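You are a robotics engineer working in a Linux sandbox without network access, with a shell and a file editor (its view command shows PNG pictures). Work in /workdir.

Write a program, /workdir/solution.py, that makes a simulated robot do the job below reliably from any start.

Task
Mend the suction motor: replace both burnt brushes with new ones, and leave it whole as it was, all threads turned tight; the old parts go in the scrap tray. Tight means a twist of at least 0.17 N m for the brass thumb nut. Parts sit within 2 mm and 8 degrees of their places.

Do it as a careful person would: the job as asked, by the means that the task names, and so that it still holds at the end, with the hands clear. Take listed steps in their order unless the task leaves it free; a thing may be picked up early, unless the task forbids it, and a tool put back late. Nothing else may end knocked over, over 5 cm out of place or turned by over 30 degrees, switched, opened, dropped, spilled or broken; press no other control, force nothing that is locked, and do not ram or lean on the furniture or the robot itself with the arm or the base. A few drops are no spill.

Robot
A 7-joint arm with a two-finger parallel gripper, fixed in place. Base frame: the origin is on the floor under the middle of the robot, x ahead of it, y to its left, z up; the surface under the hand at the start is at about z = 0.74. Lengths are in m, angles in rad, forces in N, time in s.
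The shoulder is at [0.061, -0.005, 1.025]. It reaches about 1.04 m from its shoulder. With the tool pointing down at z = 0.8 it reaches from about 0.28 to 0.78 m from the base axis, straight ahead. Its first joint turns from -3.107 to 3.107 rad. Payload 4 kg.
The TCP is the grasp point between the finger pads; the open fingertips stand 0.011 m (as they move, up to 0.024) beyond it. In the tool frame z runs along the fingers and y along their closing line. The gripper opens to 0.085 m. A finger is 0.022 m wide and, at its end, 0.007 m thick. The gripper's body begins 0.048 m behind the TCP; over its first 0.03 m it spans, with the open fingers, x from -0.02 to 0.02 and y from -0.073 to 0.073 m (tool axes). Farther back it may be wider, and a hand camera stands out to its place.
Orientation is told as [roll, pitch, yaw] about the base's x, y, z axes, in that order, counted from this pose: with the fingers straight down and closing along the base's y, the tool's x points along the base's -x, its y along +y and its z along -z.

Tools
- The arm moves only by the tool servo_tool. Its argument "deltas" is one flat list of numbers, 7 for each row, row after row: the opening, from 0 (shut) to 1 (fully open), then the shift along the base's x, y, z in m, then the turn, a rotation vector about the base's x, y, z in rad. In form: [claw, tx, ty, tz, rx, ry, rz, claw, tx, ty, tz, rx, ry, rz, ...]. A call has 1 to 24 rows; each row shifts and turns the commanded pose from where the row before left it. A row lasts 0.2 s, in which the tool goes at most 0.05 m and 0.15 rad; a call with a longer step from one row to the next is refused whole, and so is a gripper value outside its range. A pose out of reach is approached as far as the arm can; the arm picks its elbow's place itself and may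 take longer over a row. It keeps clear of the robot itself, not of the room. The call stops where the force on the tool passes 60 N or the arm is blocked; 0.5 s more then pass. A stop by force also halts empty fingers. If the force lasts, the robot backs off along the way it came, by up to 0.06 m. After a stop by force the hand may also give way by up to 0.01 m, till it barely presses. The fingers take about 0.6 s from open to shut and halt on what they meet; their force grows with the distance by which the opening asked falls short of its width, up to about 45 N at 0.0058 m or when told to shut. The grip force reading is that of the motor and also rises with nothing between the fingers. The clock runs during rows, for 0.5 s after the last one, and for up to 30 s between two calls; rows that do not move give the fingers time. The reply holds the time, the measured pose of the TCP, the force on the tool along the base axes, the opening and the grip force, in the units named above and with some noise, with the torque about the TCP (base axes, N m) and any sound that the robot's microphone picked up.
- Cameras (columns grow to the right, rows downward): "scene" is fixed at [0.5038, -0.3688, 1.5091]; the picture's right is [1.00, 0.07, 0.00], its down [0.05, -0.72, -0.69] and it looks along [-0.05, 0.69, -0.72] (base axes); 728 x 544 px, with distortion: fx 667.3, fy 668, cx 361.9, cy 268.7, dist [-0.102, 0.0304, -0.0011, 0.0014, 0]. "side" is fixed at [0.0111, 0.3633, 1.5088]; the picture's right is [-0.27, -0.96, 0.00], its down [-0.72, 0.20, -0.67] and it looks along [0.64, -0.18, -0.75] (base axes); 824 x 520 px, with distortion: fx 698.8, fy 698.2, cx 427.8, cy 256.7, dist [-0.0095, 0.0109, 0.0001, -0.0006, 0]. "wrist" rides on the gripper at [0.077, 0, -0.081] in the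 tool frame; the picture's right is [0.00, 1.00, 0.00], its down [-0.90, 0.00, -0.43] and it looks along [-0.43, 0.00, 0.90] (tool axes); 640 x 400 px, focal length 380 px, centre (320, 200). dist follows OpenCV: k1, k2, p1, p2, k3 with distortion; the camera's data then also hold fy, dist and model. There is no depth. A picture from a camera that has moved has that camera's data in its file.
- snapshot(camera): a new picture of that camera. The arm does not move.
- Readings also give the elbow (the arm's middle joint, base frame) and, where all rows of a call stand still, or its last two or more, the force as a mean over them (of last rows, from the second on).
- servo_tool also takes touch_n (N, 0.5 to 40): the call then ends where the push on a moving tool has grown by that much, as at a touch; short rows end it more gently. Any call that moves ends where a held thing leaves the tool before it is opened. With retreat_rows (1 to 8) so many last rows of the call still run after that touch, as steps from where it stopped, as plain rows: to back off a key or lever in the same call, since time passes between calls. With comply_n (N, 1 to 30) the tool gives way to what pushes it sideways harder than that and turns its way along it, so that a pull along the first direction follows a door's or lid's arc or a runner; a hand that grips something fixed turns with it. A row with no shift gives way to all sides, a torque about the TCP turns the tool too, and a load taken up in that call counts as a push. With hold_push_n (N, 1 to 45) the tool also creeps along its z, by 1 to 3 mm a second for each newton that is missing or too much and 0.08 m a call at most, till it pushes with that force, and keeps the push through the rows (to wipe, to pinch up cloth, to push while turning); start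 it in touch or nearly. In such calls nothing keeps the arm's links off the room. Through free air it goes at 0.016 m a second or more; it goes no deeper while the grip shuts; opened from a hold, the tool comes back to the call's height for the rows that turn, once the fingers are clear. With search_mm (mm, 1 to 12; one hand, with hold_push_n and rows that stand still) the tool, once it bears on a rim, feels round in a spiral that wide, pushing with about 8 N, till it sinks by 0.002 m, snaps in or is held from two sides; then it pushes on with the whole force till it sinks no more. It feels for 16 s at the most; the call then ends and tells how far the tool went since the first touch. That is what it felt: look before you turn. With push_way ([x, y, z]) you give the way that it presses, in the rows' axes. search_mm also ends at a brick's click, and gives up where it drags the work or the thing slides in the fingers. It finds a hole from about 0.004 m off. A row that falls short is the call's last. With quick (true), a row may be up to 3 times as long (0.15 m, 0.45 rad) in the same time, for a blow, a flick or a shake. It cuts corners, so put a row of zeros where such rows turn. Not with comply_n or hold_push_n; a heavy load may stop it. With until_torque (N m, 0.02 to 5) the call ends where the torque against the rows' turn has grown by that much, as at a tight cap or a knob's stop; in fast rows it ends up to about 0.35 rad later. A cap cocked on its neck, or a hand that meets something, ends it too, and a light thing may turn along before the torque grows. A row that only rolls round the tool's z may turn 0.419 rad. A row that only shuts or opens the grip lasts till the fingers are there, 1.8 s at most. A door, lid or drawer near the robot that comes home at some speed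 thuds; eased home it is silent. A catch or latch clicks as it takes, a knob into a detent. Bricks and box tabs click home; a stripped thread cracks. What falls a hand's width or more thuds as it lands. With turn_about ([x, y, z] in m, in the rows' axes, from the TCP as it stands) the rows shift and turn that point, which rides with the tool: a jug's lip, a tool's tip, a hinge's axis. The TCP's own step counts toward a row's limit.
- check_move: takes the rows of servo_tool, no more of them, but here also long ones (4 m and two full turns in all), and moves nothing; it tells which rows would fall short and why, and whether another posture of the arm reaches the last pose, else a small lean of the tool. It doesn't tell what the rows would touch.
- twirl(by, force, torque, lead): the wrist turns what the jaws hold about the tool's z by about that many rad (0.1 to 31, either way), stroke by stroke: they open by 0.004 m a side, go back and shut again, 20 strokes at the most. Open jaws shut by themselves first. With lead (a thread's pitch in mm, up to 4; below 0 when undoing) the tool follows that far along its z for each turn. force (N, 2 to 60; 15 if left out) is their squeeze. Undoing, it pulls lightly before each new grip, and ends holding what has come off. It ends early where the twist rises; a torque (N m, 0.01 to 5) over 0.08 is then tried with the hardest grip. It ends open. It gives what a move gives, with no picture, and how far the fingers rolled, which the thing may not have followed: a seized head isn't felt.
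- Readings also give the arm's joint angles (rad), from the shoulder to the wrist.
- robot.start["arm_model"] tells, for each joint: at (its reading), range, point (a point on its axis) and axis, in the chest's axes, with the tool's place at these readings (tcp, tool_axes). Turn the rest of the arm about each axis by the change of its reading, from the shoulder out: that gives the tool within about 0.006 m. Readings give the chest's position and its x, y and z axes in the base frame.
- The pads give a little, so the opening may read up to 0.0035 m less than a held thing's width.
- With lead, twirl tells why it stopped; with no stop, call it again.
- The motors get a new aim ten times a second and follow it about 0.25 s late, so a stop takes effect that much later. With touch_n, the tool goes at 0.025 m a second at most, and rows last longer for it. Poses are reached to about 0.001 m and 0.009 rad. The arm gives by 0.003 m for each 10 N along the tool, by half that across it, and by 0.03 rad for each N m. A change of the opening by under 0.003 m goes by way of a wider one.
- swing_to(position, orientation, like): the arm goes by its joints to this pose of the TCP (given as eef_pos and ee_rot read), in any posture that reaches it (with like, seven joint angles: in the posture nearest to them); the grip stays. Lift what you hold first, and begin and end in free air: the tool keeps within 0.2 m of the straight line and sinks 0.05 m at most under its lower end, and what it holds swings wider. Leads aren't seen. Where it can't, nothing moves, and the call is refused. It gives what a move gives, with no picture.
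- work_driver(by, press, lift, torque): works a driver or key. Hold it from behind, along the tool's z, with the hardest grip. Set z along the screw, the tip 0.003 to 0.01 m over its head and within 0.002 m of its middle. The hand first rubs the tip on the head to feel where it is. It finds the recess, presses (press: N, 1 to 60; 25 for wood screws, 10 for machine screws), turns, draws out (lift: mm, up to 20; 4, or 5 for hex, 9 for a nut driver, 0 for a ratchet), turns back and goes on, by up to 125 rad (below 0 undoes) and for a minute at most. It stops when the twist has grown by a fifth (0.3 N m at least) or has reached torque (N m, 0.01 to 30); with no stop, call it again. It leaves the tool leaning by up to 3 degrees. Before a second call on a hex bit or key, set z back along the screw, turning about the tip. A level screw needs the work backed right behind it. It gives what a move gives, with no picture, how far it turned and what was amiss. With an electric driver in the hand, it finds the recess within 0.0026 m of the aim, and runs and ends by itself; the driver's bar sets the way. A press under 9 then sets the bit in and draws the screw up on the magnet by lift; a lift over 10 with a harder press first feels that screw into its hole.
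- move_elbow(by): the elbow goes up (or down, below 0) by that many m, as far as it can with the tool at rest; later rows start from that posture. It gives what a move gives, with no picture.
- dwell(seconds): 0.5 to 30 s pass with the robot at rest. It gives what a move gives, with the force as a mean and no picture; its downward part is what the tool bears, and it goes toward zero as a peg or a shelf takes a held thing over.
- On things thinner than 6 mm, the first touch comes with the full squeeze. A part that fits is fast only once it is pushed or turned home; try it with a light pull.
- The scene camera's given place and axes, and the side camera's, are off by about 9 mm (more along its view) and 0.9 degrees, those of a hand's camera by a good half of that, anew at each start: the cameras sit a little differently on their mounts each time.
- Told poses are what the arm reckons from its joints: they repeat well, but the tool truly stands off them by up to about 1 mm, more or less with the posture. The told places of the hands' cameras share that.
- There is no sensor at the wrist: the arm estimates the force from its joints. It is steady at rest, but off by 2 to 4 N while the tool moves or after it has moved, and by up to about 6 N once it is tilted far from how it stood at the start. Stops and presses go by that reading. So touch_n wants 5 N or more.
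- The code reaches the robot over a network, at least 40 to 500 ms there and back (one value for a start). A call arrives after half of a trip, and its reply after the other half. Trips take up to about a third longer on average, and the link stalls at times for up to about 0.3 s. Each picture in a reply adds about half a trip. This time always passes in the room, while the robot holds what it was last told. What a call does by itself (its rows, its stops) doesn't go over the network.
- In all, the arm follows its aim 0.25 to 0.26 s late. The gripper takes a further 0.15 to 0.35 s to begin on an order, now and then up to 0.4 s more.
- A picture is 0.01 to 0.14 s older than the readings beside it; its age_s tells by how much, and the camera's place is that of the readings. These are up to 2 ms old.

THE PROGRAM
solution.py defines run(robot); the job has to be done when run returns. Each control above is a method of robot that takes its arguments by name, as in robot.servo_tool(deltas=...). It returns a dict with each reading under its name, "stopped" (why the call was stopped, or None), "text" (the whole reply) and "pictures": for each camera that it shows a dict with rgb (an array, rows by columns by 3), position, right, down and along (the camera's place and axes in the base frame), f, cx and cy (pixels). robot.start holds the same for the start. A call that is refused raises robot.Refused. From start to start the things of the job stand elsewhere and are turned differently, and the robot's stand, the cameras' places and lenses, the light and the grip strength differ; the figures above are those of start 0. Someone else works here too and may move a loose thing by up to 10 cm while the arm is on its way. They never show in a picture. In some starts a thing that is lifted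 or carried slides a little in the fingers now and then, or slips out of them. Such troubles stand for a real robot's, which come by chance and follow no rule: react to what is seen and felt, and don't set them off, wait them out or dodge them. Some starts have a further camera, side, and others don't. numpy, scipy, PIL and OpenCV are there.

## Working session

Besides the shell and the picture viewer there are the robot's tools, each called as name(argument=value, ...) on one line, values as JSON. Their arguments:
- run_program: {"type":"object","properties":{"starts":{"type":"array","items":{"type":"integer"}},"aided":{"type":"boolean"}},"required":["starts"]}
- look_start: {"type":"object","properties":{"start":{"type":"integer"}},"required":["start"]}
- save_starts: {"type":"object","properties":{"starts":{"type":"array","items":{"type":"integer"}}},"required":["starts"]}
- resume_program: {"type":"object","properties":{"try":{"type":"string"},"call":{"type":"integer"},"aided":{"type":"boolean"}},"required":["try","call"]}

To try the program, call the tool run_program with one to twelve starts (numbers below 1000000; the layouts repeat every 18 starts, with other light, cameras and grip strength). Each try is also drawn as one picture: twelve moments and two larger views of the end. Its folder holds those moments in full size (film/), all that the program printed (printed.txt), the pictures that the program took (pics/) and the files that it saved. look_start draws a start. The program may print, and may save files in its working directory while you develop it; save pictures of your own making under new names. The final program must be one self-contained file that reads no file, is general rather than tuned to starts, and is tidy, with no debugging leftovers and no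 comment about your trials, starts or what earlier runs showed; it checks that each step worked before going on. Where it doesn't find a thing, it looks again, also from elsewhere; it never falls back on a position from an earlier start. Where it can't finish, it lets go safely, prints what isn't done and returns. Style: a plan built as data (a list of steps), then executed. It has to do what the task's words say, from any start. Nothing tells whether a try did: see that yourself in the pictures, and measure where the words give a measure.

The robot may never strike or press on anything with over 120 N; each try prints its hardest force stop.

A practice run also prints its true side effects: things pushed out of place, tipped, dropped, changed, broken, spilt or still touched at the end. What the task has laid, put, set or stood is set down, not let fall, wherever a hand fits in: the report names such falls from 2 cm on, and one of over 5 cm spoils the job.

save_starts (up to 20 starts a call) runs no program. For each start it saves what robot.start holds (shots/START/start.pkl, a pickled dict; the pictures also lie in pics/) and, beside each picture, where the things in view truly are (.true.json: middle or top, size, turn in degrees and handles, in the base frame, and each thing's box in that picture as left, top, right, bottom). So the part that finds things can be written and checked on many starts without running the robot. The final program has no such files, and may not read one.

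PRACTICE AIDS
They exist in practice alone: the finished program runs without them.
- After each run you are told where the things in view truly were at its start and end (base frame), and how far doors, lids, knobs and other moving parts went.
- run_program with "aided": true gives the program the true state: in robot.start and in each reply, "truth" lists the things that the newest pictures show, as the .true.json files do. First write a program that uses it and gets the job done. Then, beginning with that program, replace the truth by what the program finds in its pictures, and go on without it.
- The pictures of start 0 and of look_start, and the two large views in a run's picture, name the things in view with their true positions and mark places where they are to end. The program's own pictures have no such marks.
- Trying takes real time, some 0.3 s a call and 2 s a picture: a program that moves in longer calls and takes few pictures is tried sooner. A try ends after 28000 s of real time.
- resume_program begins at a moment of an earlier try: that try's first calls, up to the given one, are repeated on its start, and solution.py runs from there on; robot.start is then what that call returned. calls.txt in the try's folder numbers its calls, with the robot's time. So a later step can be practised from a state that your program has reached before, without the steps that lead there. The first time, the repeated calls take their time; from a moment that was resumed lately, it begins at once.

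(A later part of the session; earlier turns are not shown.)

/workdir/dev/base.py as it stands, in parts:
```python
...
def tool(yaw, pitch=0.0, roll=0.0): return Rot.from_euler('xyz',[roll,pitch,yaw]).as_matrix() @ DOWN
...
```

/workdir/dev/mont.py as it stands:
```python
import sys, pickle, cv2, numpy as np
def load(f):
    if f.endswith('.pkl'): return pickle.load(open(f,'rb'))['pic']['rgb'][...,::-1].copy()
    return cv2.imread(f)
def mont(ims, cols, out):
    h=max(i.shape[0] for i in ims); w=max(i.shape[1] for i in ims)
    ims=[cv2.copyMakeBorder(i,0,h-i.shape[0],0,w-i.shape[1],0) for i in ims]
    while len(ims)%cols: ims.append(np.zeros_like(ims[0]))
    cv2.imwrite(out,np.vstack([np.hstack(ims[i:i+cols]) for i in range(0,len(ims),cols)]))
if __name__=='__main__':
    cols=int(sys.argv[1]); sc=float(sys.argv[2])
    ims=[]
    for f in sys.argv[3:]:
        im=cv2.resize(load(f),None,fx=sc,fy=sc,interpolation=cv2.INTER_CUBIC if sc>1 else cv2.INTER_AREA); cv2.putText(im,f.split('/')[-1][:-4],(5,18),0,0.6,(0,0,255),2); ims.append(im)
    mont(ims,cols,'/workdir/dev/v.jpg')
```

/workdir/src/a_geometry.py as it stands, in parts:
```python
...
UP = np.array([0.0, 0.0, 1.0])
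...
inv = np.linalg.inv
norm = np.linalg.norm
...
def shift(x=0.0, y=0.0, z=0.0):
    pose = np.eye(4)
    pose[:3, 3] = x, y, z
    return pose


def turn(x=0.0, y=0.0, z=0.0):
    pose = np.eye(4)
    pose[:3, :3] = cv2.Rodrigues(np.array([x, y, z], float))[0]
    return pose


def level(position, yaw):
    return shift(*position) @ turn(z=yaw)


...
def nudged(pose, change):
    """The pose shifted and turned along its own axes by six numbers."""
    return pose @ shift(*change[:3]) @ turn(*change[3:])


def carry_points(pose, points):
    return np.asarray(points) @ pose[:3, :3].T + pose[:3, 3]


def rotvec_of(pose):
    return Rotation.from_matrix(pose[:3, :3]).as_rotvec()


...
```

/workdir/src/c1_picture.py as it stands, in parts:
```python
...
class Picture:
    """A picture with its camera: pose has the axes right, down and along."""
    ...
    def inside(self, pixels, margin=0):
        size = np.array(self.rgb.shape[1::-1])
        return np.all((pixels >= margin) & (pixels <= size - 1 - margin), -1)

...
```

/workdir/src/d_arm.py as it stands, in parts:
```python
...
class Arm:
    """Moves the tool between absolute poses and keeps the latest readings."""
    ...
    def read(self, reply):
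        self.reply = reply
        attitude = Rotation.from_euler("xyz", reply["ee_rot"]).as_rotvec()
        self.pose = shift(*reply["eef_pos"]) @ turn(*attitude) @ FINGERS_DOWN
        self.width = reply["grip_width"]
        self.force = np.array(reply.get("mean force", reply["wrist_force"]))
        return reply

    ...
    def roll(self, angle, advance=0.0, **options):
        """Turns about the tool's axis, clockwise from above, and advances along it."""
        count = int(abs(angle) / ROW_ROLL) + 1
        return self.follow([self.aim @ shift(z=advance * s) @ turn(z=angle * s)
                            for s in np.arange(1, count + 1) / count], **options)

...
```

```bash
cd /workdir; python3 -c "
import numpy as np,glob
L=np.vstack([np.load(f) for f in sorted(glob.glob('runs/*/log.npy'))]); print(L.std(0).round(2),abs(L).max(0).round(2))"; stat -c '%y %n' runs/012*/log.npy
```

```text
[0.53 0.65 0.49 2.6  2.77 2.72] [1.   1.36 1.   6.37 5.03 5.79]
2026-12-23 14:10:52.010787851 +0000 runs/012_start0/log.npy
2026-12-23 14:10:54.310850096 +0000 runs/012_start11/log.npy
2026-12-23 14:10:32.319016916 +0000 runs/012_start14/log.npy
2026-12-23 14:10:32.750733255 +0000 runs/012_start2/log.npy
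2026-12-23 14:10:31.068809672 +0000 runs/012_start3/log.npy
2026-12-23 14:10:33.948515152 +0000 runs/012_start4/log.npy
```

```bash
cd /workdir
cat > src/b1_solids.py <<'EOF'
# --------------------------------------------------------------------------- solid models

class Prism:
    """An upright convex prism. Its measures are given in millimetres."""

    def __init__(self, outline, heights, colour=None, smooth=False, traced=True):
        self.colour, self.smooth, self.traced = colour, smooth, traced
        self.outline = np.array(outline, float) / 1000
        self.low, self.high = np.array(heights, float) / 1000
        sides = np.roll(self.outline, -1, 0) - self.outline
        self.lengths = norm(sides, axis=1)
        self.sides = np.c_[sides / self.lengths[:, None], np.zeros(len(sides))]
        self.normals = np.vstack([np.cross(self.sides, UP), -UP, UP])
        self.offsets = np.r_[(self.normals[:-2, :2] * self.outline).sum(1), -self.low, self.high]
        self.corners = np.vstack([np.c_[self.outline, np.full(len(sides), z)]
                                  for z in (self.low, self.high)])
        self.middle = self.corners.mean(0)

    def distance(self, points):
        beyond = points @ self.normals.T - self.offsets
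        sideways, endways = beyond[..., :-2].max(-1), beyond[..., -2:].max(-1)
        return np.where(np.minimum(sideways, endways) > 0, np.hypot(sideways, endways),
                        np.maximum(sideways, endways))

    def hides(self, points, eye):
        room = self.offsets - 0.0002 - points @ self.normals.T
        rate = (eye - points) @ self.normals.T + 1e-12
        enters = np.where(rate < 0, room / rate, 0).max(1)
        leaves = np.where(rate > 0, room / rate, 1).min(1)
        return np.maximum(enters, 0) < leaves

    def edges(self, eye, spacing):
        """Points along the edges that face the eye, each followed by its edge's direction."""
        facing = self.normals @ eye > self.offsets
        ends = np.cumsum(self.lengths)
        count = max(int(ends[-1] / spacing), 8)
        along = (np.arange(count) + 0.5) * ends[-1] / count
        side = np.searchsorted(ends, along)
        rim = self.outline[side] + self.sides[side, :2] * (along - (ends - self.lengths)[side])[:, None]
        rows = [np.c_[rim, np.full(count, z), self.sides[side]][facing[side] | end_faces]
                for z, end_faces in ((self.low, facing[-2]), (self.high, facing[-1]))]
        after, before = facing[:-2], np.roll(facing[:-2], 1)
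        for corner in self.outline[after ^ before if self.smooth else after | before]:
            rows += [[[*corner, z, *UP]] for z in np.arange(self.low + spacing / 2, self.high, spacing)]
        return np.vstack(rows)


def block(xs, ys, zs, colour=None, **options):
    return Prism([(xs[0], ys[0]), (xs[1], ys[0]), (xs[1], ys[1]), (xs[0], ys[1])], zs, colour, **options)


def rod(radius, zs, colour=None, at=(0, 0), **options):
    angles = np.arange(40) * np.pi / 20
    return Prism(at + radius * np.c_[np.cos(angles), np.sin(angles)], zs, colour, smooth=True, **options)


EOF
cat > src/c2_fit.py <<'EOF'
# --------------------------------------------------------------------------- edge fitting
# A body is a pair (list of prisms, pose). A view is (picture, camera pose, list of bodies).

def hidden(points, eye, bodies):
    covered = np.zeros(len(points), bool)
    for prisms, pose in bodies:
        local, local_eye = carry_points(inv(pose), points), carry_points(inv(pose), eye)
        for prism in prisms:
            covered |= prism.hides(local, local_eye)
    return covered


def visible_edges(view, body):
    picture, camera, bodies = view
    prisms, pose = body
    eye = carry_points(inv(pose), camera[:3, 3])
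    edges = np.vstack([np.zeros((0, 6))] + [p.edges(eye, 5 * norm(eye - p.middle) / picture.focal[0])
                                            for p in prisms if p.traced])
    points = carry_points(pose, edges[:, :3])
    return edges[picture.inside(picture.pixels(points, camera), 5)
                 & ~hidden(points, camera[:3, 3], bodies)]


def nearest_edges(picture, pixels, normals, spread):
    """How far along each normal the picture has an edge, and how much to trust it."""
    steps = np.arange(-np.ceil(2.5 * spread) - 2, np.ceil(2.5 * spread) + 2.1, 0.5)
    tangents = normals[:, ::-1] * [1, -1]
    line = pixels[:, None] + steps[:, None] * normals[:, None]
    profile = np.mean([cv2.remap(picture.rgb, (line + k * tangents[:, None]).astype(np.float32), None,
                                 cv2.INTER_CUBIC, borderMode=cv2.BORDER_REPLICATE)
                       for k in (-2, -1, 0, 1, 2)], 0)
    slope = norm(profile[:, 2:] - profile[:, :-2], axis=2)
    left, peak, right = slope[:, :-2], slope[:, 1:-1], slope[:, 2:]
    is_peak = (peak > left) & (peak >= right)
    offsets = steps[2:-2] + 0.25 * (right - left) / np.where(is_peak, 2 * peak - left - right, np.inf)
    contrast = peak / (5 + 0.12 * profile[:, 2:-2].mean(2))
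    trust = is_peak * contrast ** 2 / (1 + contrast ** 2) * np.exp(-0.5 * (offsets / spread) ** 2)
    total = trust.sum(1) + 1e-9
    return (trust * offsets).sum(1) / total, np.minimum(total, 1)


def fit_edges(views_of, prior, spreads=(3, 2, 1.5, 1, 0.8, 0.8)):
    """Finds the numbers x for which the bodies of views_of(x) lie on the pictures' edges.

    prior holds the expected size of each number, and spreads the search distances in pixels.
    Also returns, for each body of each view, the share of its edges that were found.
    """
    prior = np.array(prior, float)
    x = np.zeros(len(prior))
    for stage, spread in enumerate(spreads):
        views = views_of(x * prior)
        if stage % 3 == 0:
            edges = [[visible_edges(view, body) for body in view[2]] for view in views]
        varied = [views_of((x + 0.01 * unit) * prior) for unit in np.eye(len(x))]
        matrix, vector, support = np.eye(len(x)), -x, []
        for v, (picture, camera, bodies) in enumerate(views):
            support.append([0.0] * len(bodies))
            for b, (_, pose) in enumerate(bodies):
                points, ways = edges[v][b][:, :3], edges[v][b][:, 3:]
                if len(points) < 6:
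                    continue
                pixels = picture.pixels(carry_points(pose, points), camera)
                ahead = picture.pixels(carry_points(pose, points + 0.001 * ways), camera) - pixels
                normals = ahead[:, ::-1] * [1, -1] / (norm(ahead, axis=1, keepdims=True) + 1e-9)
                offsets, trust = nearest_edges(picture, pixels, normals, spread)
                moved = np.array([picture.pixels(carry_points(other[v][2][b][1], points), other[v][1])
                                  for other in varied])
                jacobian = ((moved - pixels) * normals).sum(2) / 0.01
                weighted = jacobian * trust / (1.5 * spread) ** 2
                matrix, vector = matrix + weighted @ jacobian.T, vector + weighted @ offsets
                support[v][b] = np.mean(trust > 0.3)
        x = x + np.linalg.solve(matrix, vector)
    return x * prior, support


EOF
cat > dev/lib.py <<'EOF'
import sys, pickle, glob, time, json
sys.path.insert(0,'/workdir/dev')
from mont import mont
for f in sorted(glob.glob('/workdir/src/*.py')): exec(compile(open(f).read(),f,'exec'))
def draw(view, box=None, sc=3, cols=((0,0,255),(255,0,255),(0,255,255),(255,255,0),(0,255,0))):
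    pic,cam,bodies=view; im=pic.rgb[...,::-1].astype(np.uint8)
    x0,y0,x1,y1=box or (0,0,im.shape[1],im.shape[0])
    im=cv2.resize(im[y0:y1,x0:x1],None,fx=sc,fy=sc,interpolation=cv2.INTER_CUBIC)
    im=(255*(im/255.)**0.7).astype(np.uint8)
    for i,b in enumerate(bodies):
        e=visible_edges(view,b)
        for q in (pic.pixels(carry_points(b[1],e[:,:3]),cam)+0.5-[x0,y0])*sc-0.5:
            cv2.circle(im,(int(q[0]*16),int(q[1]*16)),16 if sc>1.5 else 8,cols[i%len(cols)],-1,cv2.LINE_AA,4)
    return im
def old(f):
    d=pickle.load(open(f'/workdir/runs/{f}.pkl','rb')); T=shift(*d['p']); T[:3,:3]=d['R']; return Picture(d['pic'],T,d['w'])
def survey_pics(d): return [Picture(s['pic'],s['tool'],s['w']) for s in pickle.load(open(d+'/survey.pkl','rb'))]
np.set_printoptions(precision=2,suppress=True,linewidth=170)
EOF
cat > dev/t1.py <<'EOF'
exec(open('/workdir/dev/lib.py').read())
P=survey_pics('runs/012_start0')
for p in P:
    m=inv(p.tool)@p.told; print(m[:3,3]*1000,rotvec_of(m)*1000)
ims=[]
for p in (P[2],old('007_start0/br_over2'),survey_pics('runs/012_start4')[2]):
    ims.append(draw((p,p.pose,[]),(20,230,620,400),2.6))
mont(ims,1,'dev/v.jpg')
EOF
python3 dev/t1.py
```

```text
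[ 77.99  -0.16 -82.9 ] [-350.5  -348.4  1542.76]
[ 77.19  -1.1  -83.92] [-350.42 -348.47 1544.2 ]
[ 77.07  -0.88 -82.46] [-349.49 -348.45 1542.06]
[ 76.88   1.16 -82.64] [-347.68 -349.56 1543.38]
[ 76.5    1.08 -83.  ] [-346.5  -350.39 1542.72]
```

View /workdir/dev/v.jpg

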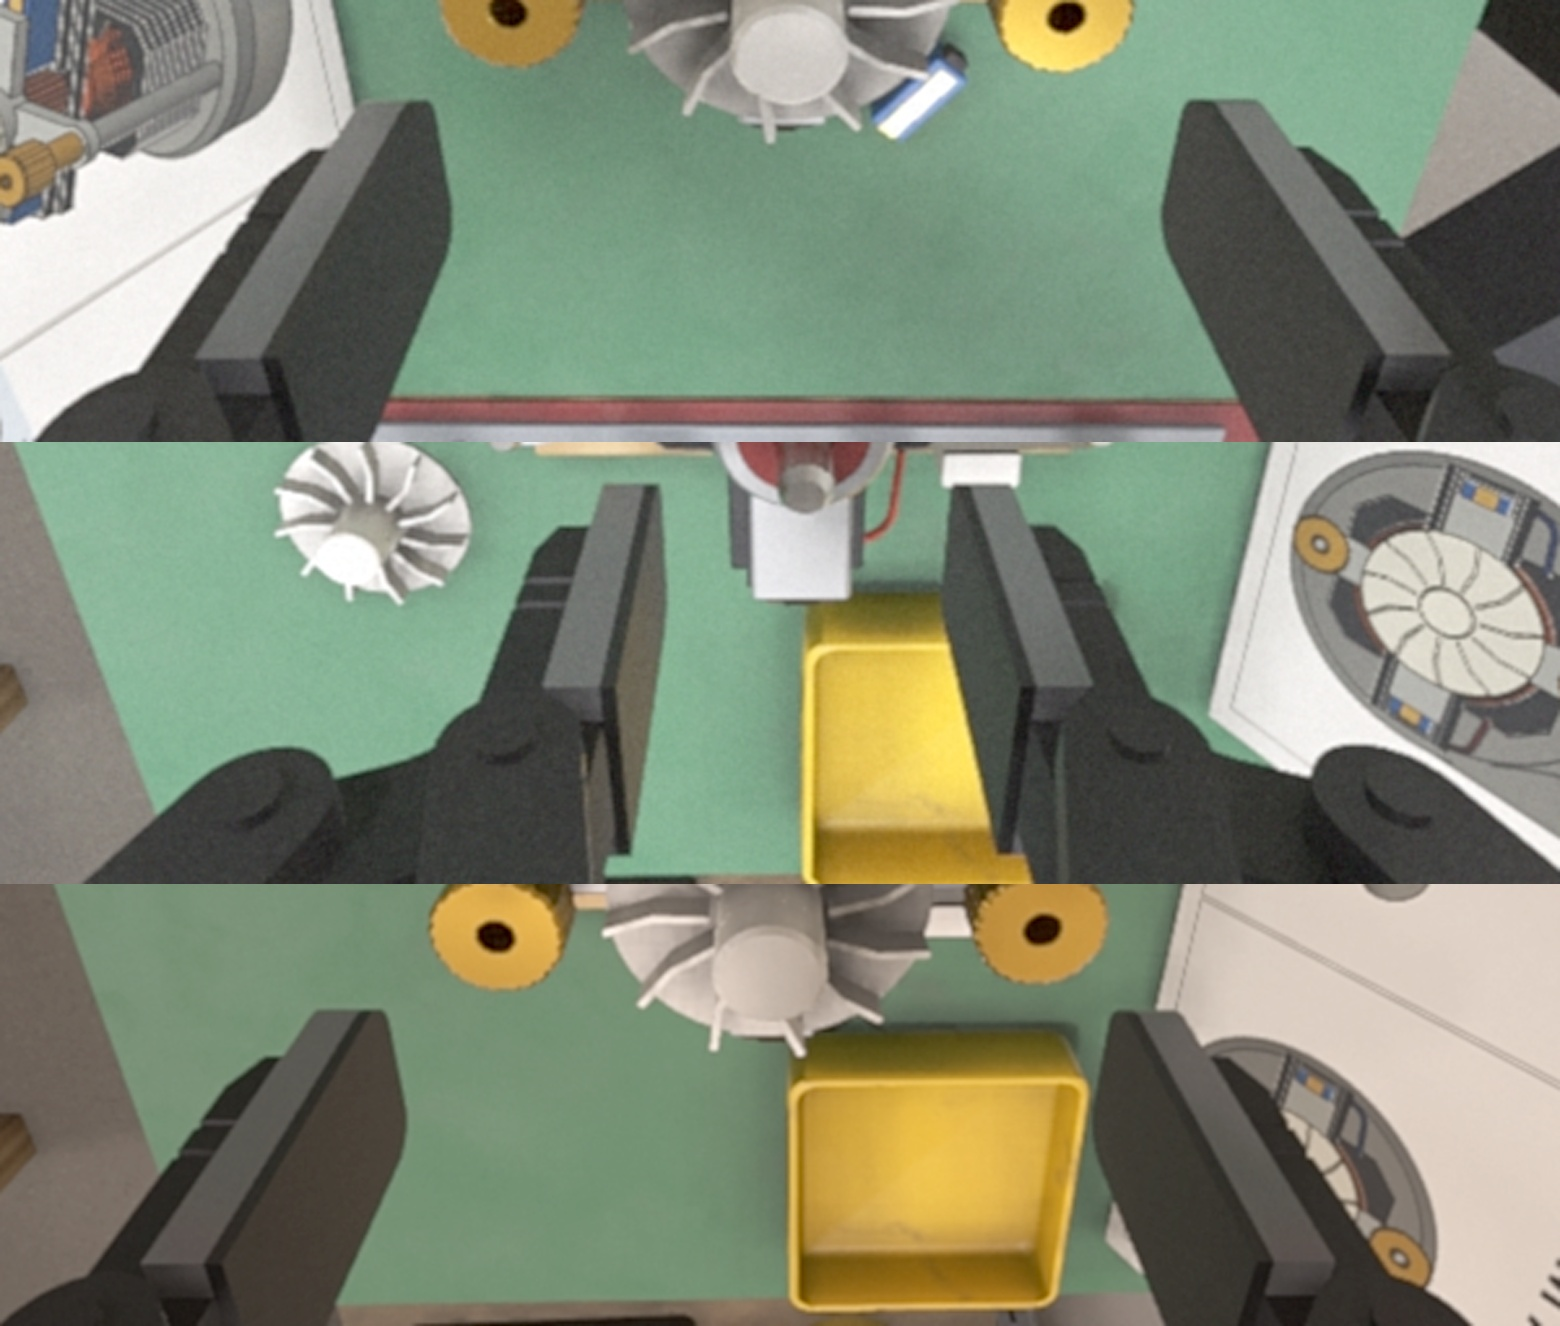

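```bash
cd /workdir; cat > dev/t1.py <<'EOF'
exec(open('/workdir/dev/lib.py').read())
n=np.array([.077,0,-.083])
for d in sorted(glob.glob('runs/012*')):
    P=survey_pics(d); A=np.vstack([np.c_[p.tool[:3,:3],np.eye(3)[:,:2]] for p in P]); b=np.concatenate([(p.told-p.tool)[:3,3] for p in P])
    x=np.linalg.lstsq(A,b,rcond=None)[0]; print(d,x*1000,(A@x-b).reshape(-1,3).std(0)*1000)
for f in 'a0 a1 fan_held fan_table n0_over n0_held n0_table br_over br_over2 br_at br_grip br_held br_table old0_table bare_s0 bare_s3'.split():
    p=old('007_start0/'+f); m=inv(p.tool)@p.told; print(f,(p.told[:3,3]-carry_points(p.tool,n))*1000,rotvec_of(m)*1000)
for s in (0,2,3,4,11,14):
    d=pickle.load(open(f'shots/{s}/start.pkl','rb'))
    class R: start=d
    m=inv(Arm(R).pose)@Picture(d['pictures']['wrist']).told; print(s,m[:3,3]*1000,rotvec_of(m)*1000)
EOF
python3 dev/t1.py
```

```text
runs/012_start0 [ 76.91   0.05 -82.98   0.89   0.62] [0.1  0.11 0.51]
runs/012_start11 [ 77.22   0.02 -82.52   0.03   0.58] [0.18 0.25 0.35]
runs/012_start14 [ 76.88   0.13 -82.36   0.73   0.49] [0.08 0.17 0.54]
runs/012_start2 [ 76.69  -0.05 -82.61   0.82  -0.21] [0.17 0.09 0.18]
runs/012_start3 [ 76.83   0.1  -82.66  -0.52   0.81] [0.08 0.09 0.2 ]
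runs/012_start4 [ 76.9    0.01 -82.91  -0.55  -0.86] [0.19 0.17 0.17]
a0 [ 0.92  0.39 -0.05] [-349.04 -348.91 1542.07]
a1 [ 0.81  0.16 -0.57] [-347.39 -349.58 1542.83]
fan_held [ 0.89  0.68 -0.32] [-348.79 -351.   1543.08]
fan_table [ 1.19  0.48 -0.42] [-348.7  -350.57 1543.19]
n0_over [ 0.96  0.52 -0.27] [-347.28 -347.51 1542.78]
n0_held [ 0.97  0.07 -0.3 ] [-346.24 -350.08 1542.9 ]
n0_table [ 1.23  0.34 -0.1 ] [-345.91 -349.66 1541.48]
br_over [ 0.87 -0.   -0.18] [-348.04 -348.   1541.95]
br_over2 [ 0.77  0.2  -0.08] [-347.55 -347.82 1542.55]
br_at [ 1.13  0.67 -0.25] [-348.58 -349.71 1543.3 ]
br_grip [ 1.13  0.67 -0.25] [-348.57 -349.35 1543.4 ]
br_held [ 1.03  0.37 -0.05] [-347.7  -350.26 1541.73]
br_table [ 1.24  0.48 -0.25] [-346.94 -350.36 1543.15]
old0_table [ 1.04  0.45 -0.1 ] [-348.16 -349.77 1542.46]
bare_s0 [ 0.73  0.67 -0.09] [-347.47 -350.83 1543.37]
bare_s3 [1.66 1.2  0.34] [-347.34 -347.   1542.58]
0 [ 76.17   0.13 -82.95] [-348.55 -348.94 1542.29]
2 [ 75.97  -0.08 -82.35] [-350.7  -350.83 1542.47]
3 [ 77.5    1.25 -82.9 ] [-348.59 -349.96 1544.35]
4 [ 77.1  -0.9 -82.6] [-351.33 -348.57 1543.57]
11 [ 76.9    0.55 -82.1 ] [-350.75 -350.4  1542.68]
14 [ 76.2   0.4 -82.6] [-348.18 -350.2  1540.64]
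```

```bash
cd /workdir; cat > dev/dims.py <<'EOF'
exec(open('/workdir/dev/lib.py').read())
# name: kind, centre(s), half x, half y, z0, z1
D=dict(
 board=dict(board=['b',[(0,0)],75,75,0,9],screw=['r',[(65,65),(65,-65),(-65,65),(-65,-65)],3.5,3.5,9,9.4]),
 motor=dict(housing=['r',[(0,0)],57,57,9,36],stator=['o',[(0,0)],33,40,42,68],carrier=['b',[(0,0)],52.5,13.5,89,94],
   pocket=['b',[(33.3,0),(-33.3,0)],19.5,10.5,94,99],comm=['r',[(0,0)],12,12,94,110],shaft=['r',[(0,0)],4,4,110,146],
   post=['r',[(0,46),(0,-46)],6,6,42,111],stud=['r',[(0,46),(0,-46)],3,3,111,130]),
 bracket=dict(uarm=['b',[(0,0)],43,8,0,5],varm=['b',[(0,0)],7.5,46,0,5],eye=['r',[(0,46),(0,-46)],9.5,9.5,0,5],boss=['r',[(0,0)],13.5,13.5,5,19],seal=['r',[(0,0)],9.5,9.5,19,19.1]),
 nut=dict(stem=['r',[(0,0)],6.5,6.5,0,16],head=['r',[(0,0)],11.5,11.5,16,27],hole=['r',[(0,0)],3.3,3.3,27,27.1]),
 fan=dict(disc=['r',[(0,0)],28,28,0,1.5],hub=['r',[(0,0)],9,9,1.5,25]),
 brush=dict(body=['b',[(0,0)],16,7,0,16],carbon=['b',[(-18,0)],2,4.5,5,15],strip=['b',[(0.5,0)],15.5,3.3,16,16.2]),
 pad=dict(pad=['b',[(0,3.7)],11,3.7,-37.5,0]))
def prism(e,at):
    k,_,hx,hy,z0,z1=e
    if k=='b': return block((at[0]-hx,at[0]+hx),(at[1]-hy,at[1]+hy),(z0,z1))
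    if k=='r': return rod(hx,(z0,z1),at=at)
    c=10; return Prism([(hx,-hy+c),(hx,hy-c),(hx-c,hy),(c-hx,hy),(-hx,hy-c),(-hx,c-hy),(c-hx,-hy),(hx-c,-hy)],(z0,z1))
def tipz(w): return 0.011+np.sqrt(0.0575**2-(w/2-0.0057)**2)-0.044
KN=[block((-7,7),(7,14),(-40,-10),traced=False),block((-20,20),(4,25),(-70,-38),traced=False),block((-10,10),(20,45),(-70,-42),traced=False)]
MOUNT=shift(.077,0,-.083)@turn(-.3487,-.3493,1.5426)
def bodies(part,T,dx=None):
    out=[]
    for n,e in D[part].items():
        d=dx.get((part,n),np.zeros(6)) if dx else np.zeros(6)
        for at in e[1]:
            A=np.eye(4); sx=1+d[0]/e[2]; sy=sx if e[0]=='r' else 1+d[1]/e[3]
            thin=e[5]-e[4]<1; sz=1 if thin else 1+(d[3]-d[2])/(e[5]-e[4])
            c=np.array([*at,e[5]])/1000
            A=shift(*c+np.array([d[4]*(np.sign(at[0])),d[5]*np.sign(at[1]),d[3]])/1000)@np.diag([sx,sy,sz,1])@shift(*-c)
            key=(part,n,at)
            if key not in CACHE: CACHE[key]=[prism(e,at)]
            out.append((CACHE[key],T@A))
    return out
CACHE={}
def fingers(tool,w,dx=None):
    out=[]
    for h in (0,np.pi):
        T=tool@turn(z=h)@shift(0,w/2,tipz(w)); out+=bodies('pad',T,dx)+[(KN,T)]
    return out
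M0=level([.5353,.2384,.74],-np.pi/4)
def scene(M,state,dx=None):
    B=bodies('board',M0,dx)+bodies('motor',M,dx)
    if 'b' in state: B+=bodies('bracket',M@shift(z=.111),dx)
    if 'n' in state: B+=bodies('nut',M@shift(0,.046,.116),dx)+bodies('nut',M@shift(0,-.046,.116),dx)
    if 'f' in state: B+=bodies('fan',M@shift(z=.131),dx)+[([rod(28,(2,8),traced=False)],M@shift(z=.131))]
    if 'c' in state: B+=bodies('brush',M@shift(.0333,0,.094),dx)+bodies('brush',M@turn(z=np.pi)@shift(.0333,0,.094),dx)
    return B
if __name__=='__main__':
    L=[('002_start0/'+n,'bnf',0) for n in 'm0 s0 s1 s2 top t0 t4'.split()]+[('007_start0/a1','bnf',0),('007_start0/n0_over','bn',0),('007_start0/br_over2','b',1)]+[('007_start0/'+n,'',2) for n in 'bare1 bare_s0 bare_s1 bare_s2 bare_s3'.split()]+[('009_start0/new1_done','c',3)]
    P=[old(l[0]) for l in L]; S=survey_pics('runs/012_start0'); P+=S[1:3]; L+=[('s','bnf',0)]*2
    def v1(x): return [(p,nudged(p.told,x),[(sum((b[0] for b in bodies('board',M0)),[]),M0)]+scene(M0,l[1])[5:]) for p,l in zip(P,L)]
    t=time.time(); x,_=fit_edges(v1,[.005]*3+[.01]*3,(8,6,5,4,3,2,1.5,1,1)); print(x*1000,time.time()-t)
    cams=[nudged(p.told,x) for p in P]; MT=nudged(MOUNT,x)
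    pickle.dump((L,P,cams,MT),open('dev/dims.pkl','wb'))
    mont([draw((P[i],cams[i],scene(M0,L[i][1])+fingers(cams[i]@inv(MT),P[i].width)),(130,10,530,400),2.2) for i in (2,8,13,15)],2,'dev/v.jpg')
EOF
python3 dev/dims.py
```

```text
[-4.18  0.7  -0.38 -1.8   6.62  2.58] 4.653457403182983
```

View /workdir/dev/v.jpg

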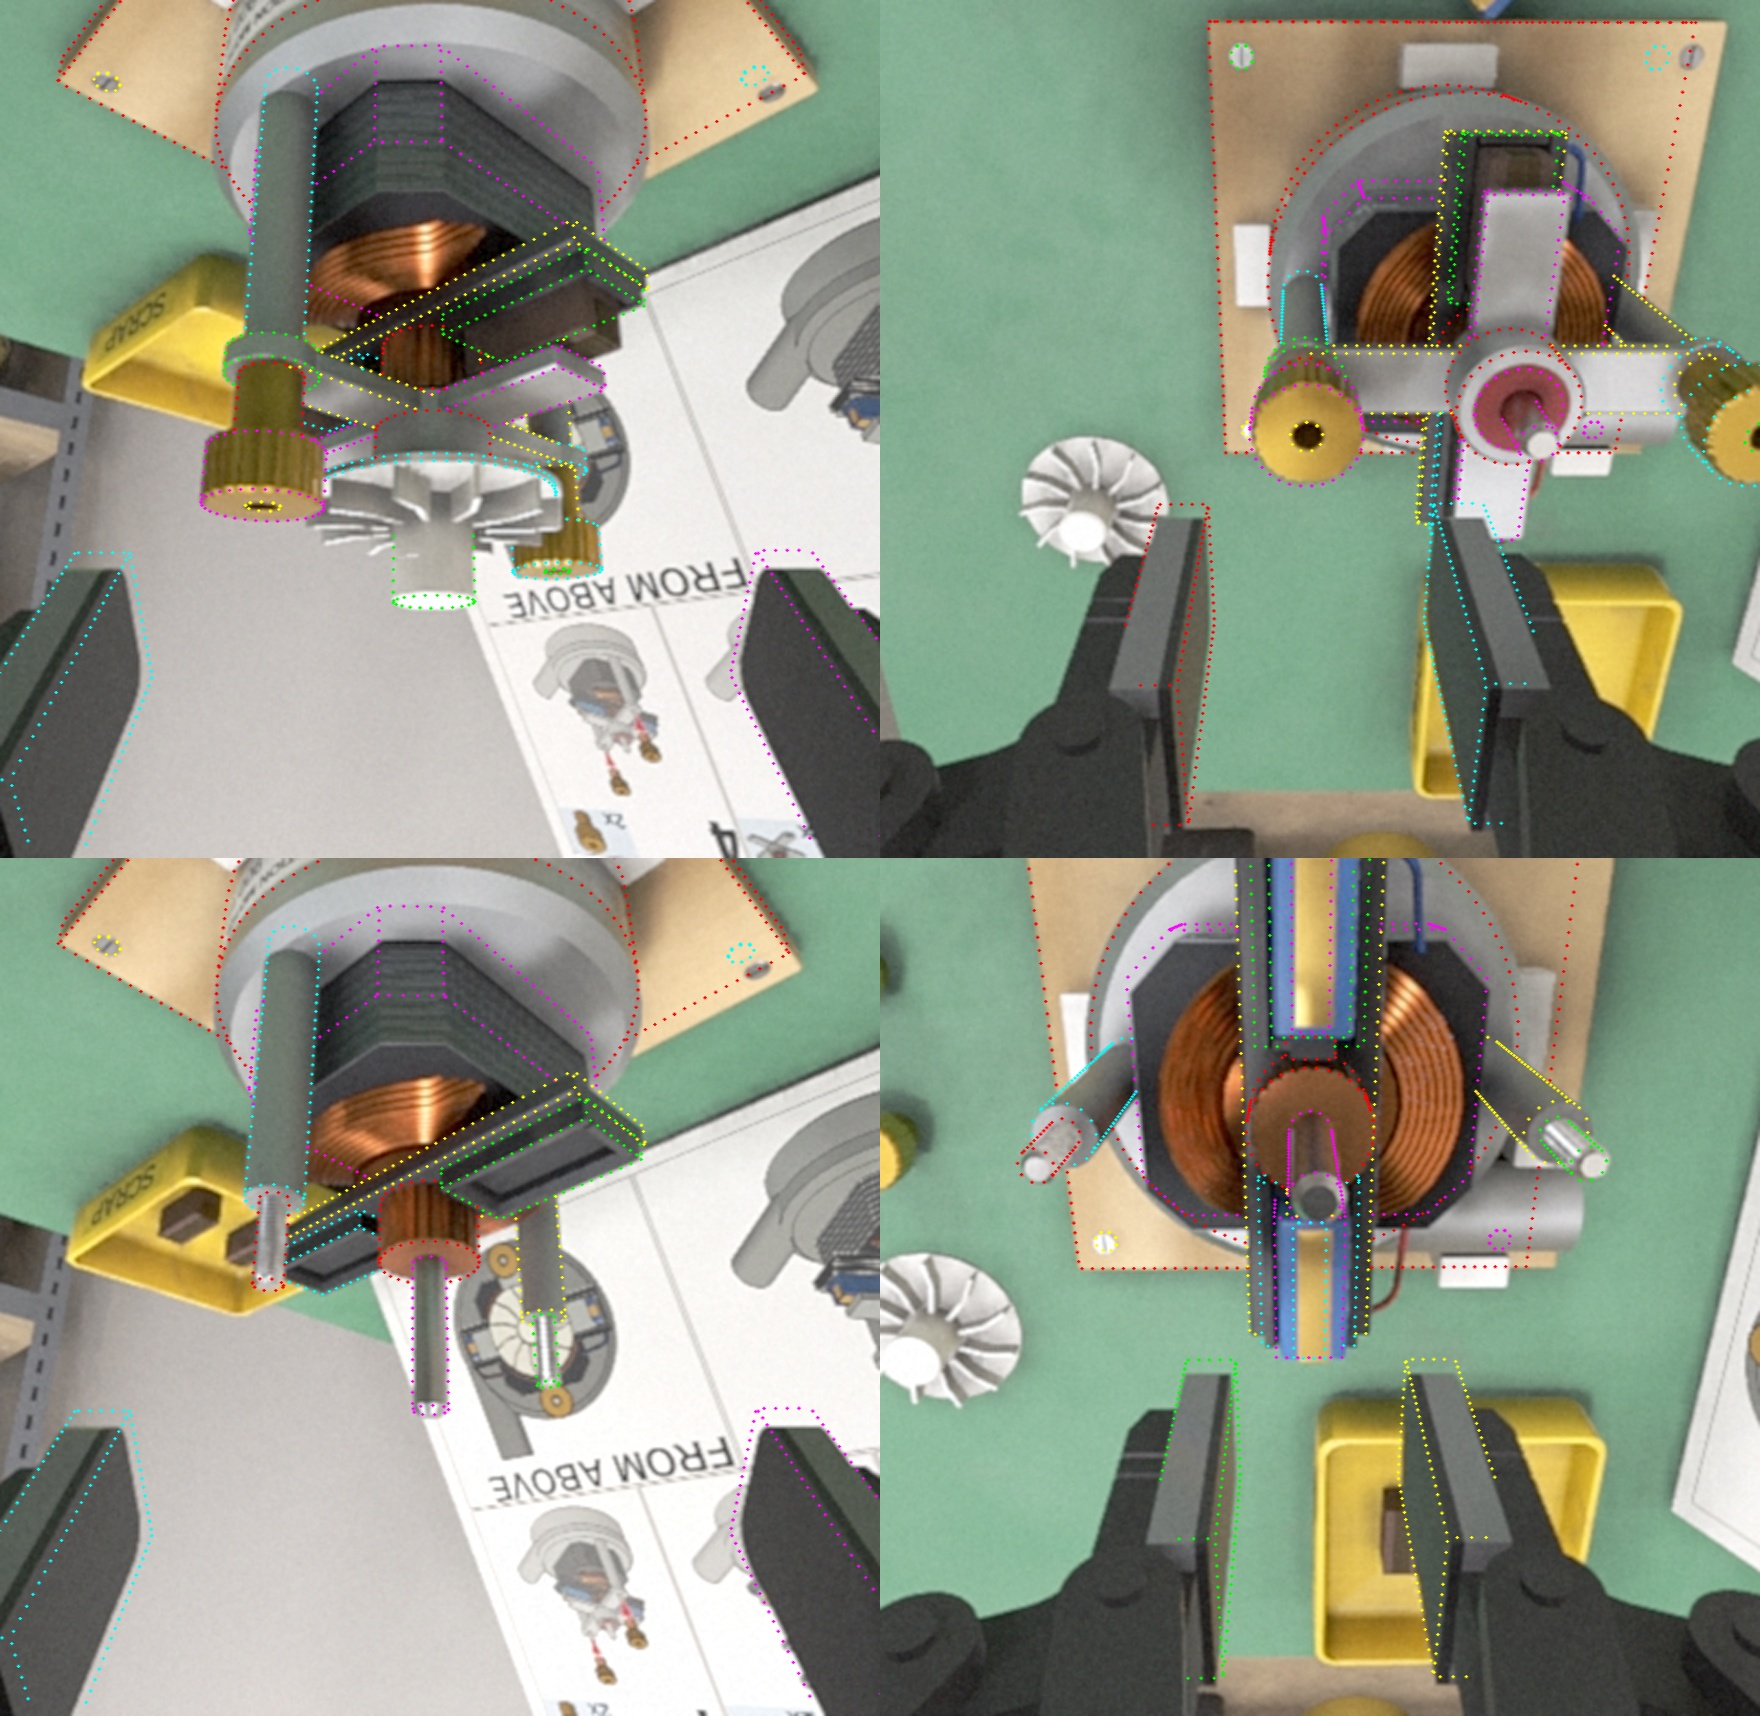

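```bash
cd /workdir; python3 - <<'EOF'
s=open('dev/dims.py').read()
s=s.replace("board=['b',[(0,0)],75,75,0,9],screw=['r',[(65,65),(65,-65),(-65,65),(-65,-65)]","board=['b',[(0,5)],75,80,0,9],screw=['r',[(65,75),(65,-65),(-65,75),(-65,-65)]")
s=s.replace("33,40,42,68]","33,39,48,81]").replace("57,57,9,36]","57,57,33,42]").replace("[(0,3.7)],11,3.7,-37.5,0]","[(0,4.2)],11,3.7,-39.5,-2.5]").replace("3,3,111,130]","3,3,111,131]")
open('dev/dims.py','w').write(s)
EOF
python3 dev/dims.py; cat > dev/dims2.py <<'EOF'
__name__='x'; exec(open('/workdir/dev/dims.py').read())
import __main__
L,P,cams,MT=pickle.load(open('dev/dims.pkl','rb'))
Ms=[M0]*len(P); Fs=[c@inv(MT) for c in cams]
keys=[(p,n,i) for p in D for n,e in D[p].items() for i in range(6) if not(i==1 and e[0]=='r') and not (i==2 and e[5]-e[4]<1) and not (i==4 and e[1][0][0]==0) and not (i==5 and abs(e[1][0][1]) in (0,46))]
for it in range(3):
    for i,(p,l) in enumerate(zip(P,L)):
        def v(x): return [(p,nudged(cams[i],x[:6]),scene(M0@level([x[6],x[7],0],x[8]),l[1])+[([block((-11,11),(0,8),(-40,0),traced=False)]+KN,b[1]) for b in fingers(Fs[i],p.width)[1::2]])]
        x,_=fit_edges(v,[.001]*3+[.002]*3+([.0005,.0005,.005] if l[2] else [1e-6]*3),(2,1.5,1,.8)); cams[i]=nudged(cams[i],x[:6]); Ms[i]=M0@level([x[6],x[7],0],x[8])
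    for name,rel in (('told',[inv(p.told)@c for p,c in zip(P,cams)]),('tool',[inv(p.tool@MOUNT)@c for p,c in zip(P,cams)])):
        A=np.vstack([np.c_[np.eye(3),c[:3,:3].T] for c in cams]); b=np.concatenate([r[:3,3] for r in rel]); x=np.linalg.lstsq(A,b,rcond=None)[0]
        w=np.array([rotvec_of(r) for r in rel]); print(name,x*1000,(A@x-b).reshape(-1,3).std(0)*1000,w.mean(0)*1000,w.std(0)*1000)
    MT=nudged(MOUNT,np.r_[x[:3],w.mean(0)]); Fs=[c@inv(MT) for c in cams]
    def dx_of(x,ks):
        dx={}
        for (p,n,i),val in zip(ks,x): dx.setdefault((p,n),np.zeros(6))[i]=val
        return dx
    for part in D:
        ks=[k for k in keys if k[0]==part]
        x,_=fit_edges(lambda x:[(p,c,scene(M,l[1],dx_of(x,ks))+fingers(F,p.width,dx_of(x,ks))) for p,c,M,F,l in zip(P,cams,Ms,Fs,L)],[1.0]*len(ks),(2,1.5,1) if it==0 else (1,.8,.8))
        for (p,n),d in dx_of(x,ks).items():
            e=D[p][n]; thin=e[5]-e[4]<1; e[2]+=d[0]; e[3]+=d[0] if e[0]=='r' else d[1]; e[4]+=d[3] if thin else d[2]; e[5]+=d[3]; e[1]=[(a+d[4]*np.sign(a),b+d[5]*np.sign(b)) for a,b in e[1]]
        CACHE.clear()
for p in D: print(p,'; '.join(f"{n} {np.array(e[1][0])} {np.array(e[2:])}" for n,e in D[p].items()))
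for l,p,c in zip(L,P,cams):
    q=carry_points(inv(c),M0[:3,3]+.12*UP); print(l[0][11:],(carry_points(p.tool@MT,q)-M0[:3,3]-.12*UP)*1000,(carry_points(p.told@inv(MOUNT)@MT,q)-M0[:3,3]-.12*UP)*1000)
np.save('dev/MT0.npy',MT)
EOF
time python3 dev/dims2.py
```

```text
[-3.97  0.55 -0.67 -2.68  5.7   2.56] 4.2058188915252686
told [-3.9   1.34 -0.82 -0.4  -0.09 -0.64] [0.36 0.33 0.42] [-1.47  5.46  2.68] [1.1  1.54 1.48]
tool [-3.96  0.94  0.58  0.5   0.34  0.69] [0.28 0.34 0.42] [-0.06  5.33  2.86] [1.32 1.31 0.99]
told [-3.93  1.72 -0.63 -0.57 -0.06 -0.6 ] [0.41 0.36 0.34] [-0.03  5.39  2.67] [1.55 1.93 1.96]
tool [-4.    1.32  0.77  0.33  0.37  0.73] [0.31 0.33 0.33] [1.37 5.27 2.85] [1.35 1.63 1.3 ]
told [-3.9   1.81 -0.34 -0.65 -0.12 -0.49] [0.44 0.35 0.33] [0.68 5.36 2.71] [1.77 2.2  2.17]
tool [-3.96  1.41  1.05  0.25  0.31  0.84] [0.36 0.33 0.29] [2.09 5.23 2.89] [1.35 1.93 1.47]
board board [0.   4.96] [75.03 80.05  0.98  8.31]; screw [65.17 75.28] [3.42 3.42 9.32 9.72]
motor housing [0. 0.] [57.28 57.28 34.66 43.76]; stator [0. 0.] [31.84 37.78 49.28 79.1 ]; carrier [0. 0.] [52.29 13.82 89.62 93.68]; pocket [33.08  0.  ] [19.51 10.5  94.36 99.14]; comm [0. 0.] [ 12.07  12.07  94.51 109.18]; shaft [0. 0.] [  3.89   3.89 109.41 145.55]; post [ 0. 46.] [  6.19   6.19  42.26 111.27]; stud [ 0. 46.] [  2.83   2.83 111.61 129.83]
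bracket uarm [0. 0.] [42.93  8.89  0.5   4.87]; varm [0. 0.] [ 7.78 46.04  0.46  4.91]; eye [ 0. 46.] [9.52 9.52 0.12 5.46]; boss [0. 0.] [14.07 14.07  5.16 18.27]; seal [0. 0.] [10.41 10.41 19.49 19.59]
nut stem [0. 0.] [ 6.69  6.69 -0.   16.  ]; head [0. 0.] [11.3  11.3  15.41 26.59]; hole [0. 0.] [ 3.05  3.05 27.34 27.44]
fan disc [0. 0.] [29.33 29.33  0.47  2.05]; hub [0. 0.] [ 9.12  9.12  1.5  24.48]
brush body [0. 0.] [15.83  7.2   0.   16.85]; carbon [-17.65   0.  ] [ 2.19  4.29  5.   15.35]; strip [0.1 0. ] [15.9   3.34 16.95 17.15]
pad pad [0.   3.67] [ 11.01   3.35 -39.61  -0.77]
m0 [ 0.08 -0.86 -1.44] [ 1.   -0.65 -2.16]
s0 [-1.23  0.41 -0.8 ] [ 0.34  1.77 -0.85]
s1 [-0.55 -0.28 -0.78] [ 1.25 -0.18 -0.64]
s2 [-0.4  -0.39 -0.52] [ 1.37 -0.31 -0.15]
top [ 0.28 -0.33 -1.03] [ 0.59 -0.45 -0.87]
t0 [-0.31 -0.17 -0.46] [ 0.54 -0.09 -0.8 ]
t4 [-0.81 -0.07 -0.66] [ 0.46 -0.16 -0.97]
a1 [-0.65 -1.   -0.83] [-0.04 -0.89 -1.45]
n0_over [-0.35 -0.66 -0.83] [ 0.39  0.15 -1.25]
br_over2 [-0.5  -0.06 -0.96] [ 0.14  0.34 -1.17]
bare1 [-0.06 -0.41 -0.8 ] [ 0.55 -0.22 -0.97]
bare_s0 [-0.26 -0.32 -1.15] [ 0.26  0.1  -1.24]
bare_s1 [ 0.22 -0.2  -0.58] [ 1.58 -0.84 -0.44]
bare_s2 [-0.45 -0.6  -1.09] [ 1.32  0.08 -0.97]
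bare_s3 [-0.42  0.46 -1.05] [ 1.04  1.65 -1.15]
new1_done [-0.27 -0.37 -0.61] [ 0.65 -0.15 -0.88]
 [-0.4  -0.27 -1.35] [ 0.17  0.21 -0.38]
 [-0.24 -0.92 -0.54] [ 0.27 -0.5  -1.08]
real	0m59.175s
user	0m58.378s
sys	0m0.089s
```

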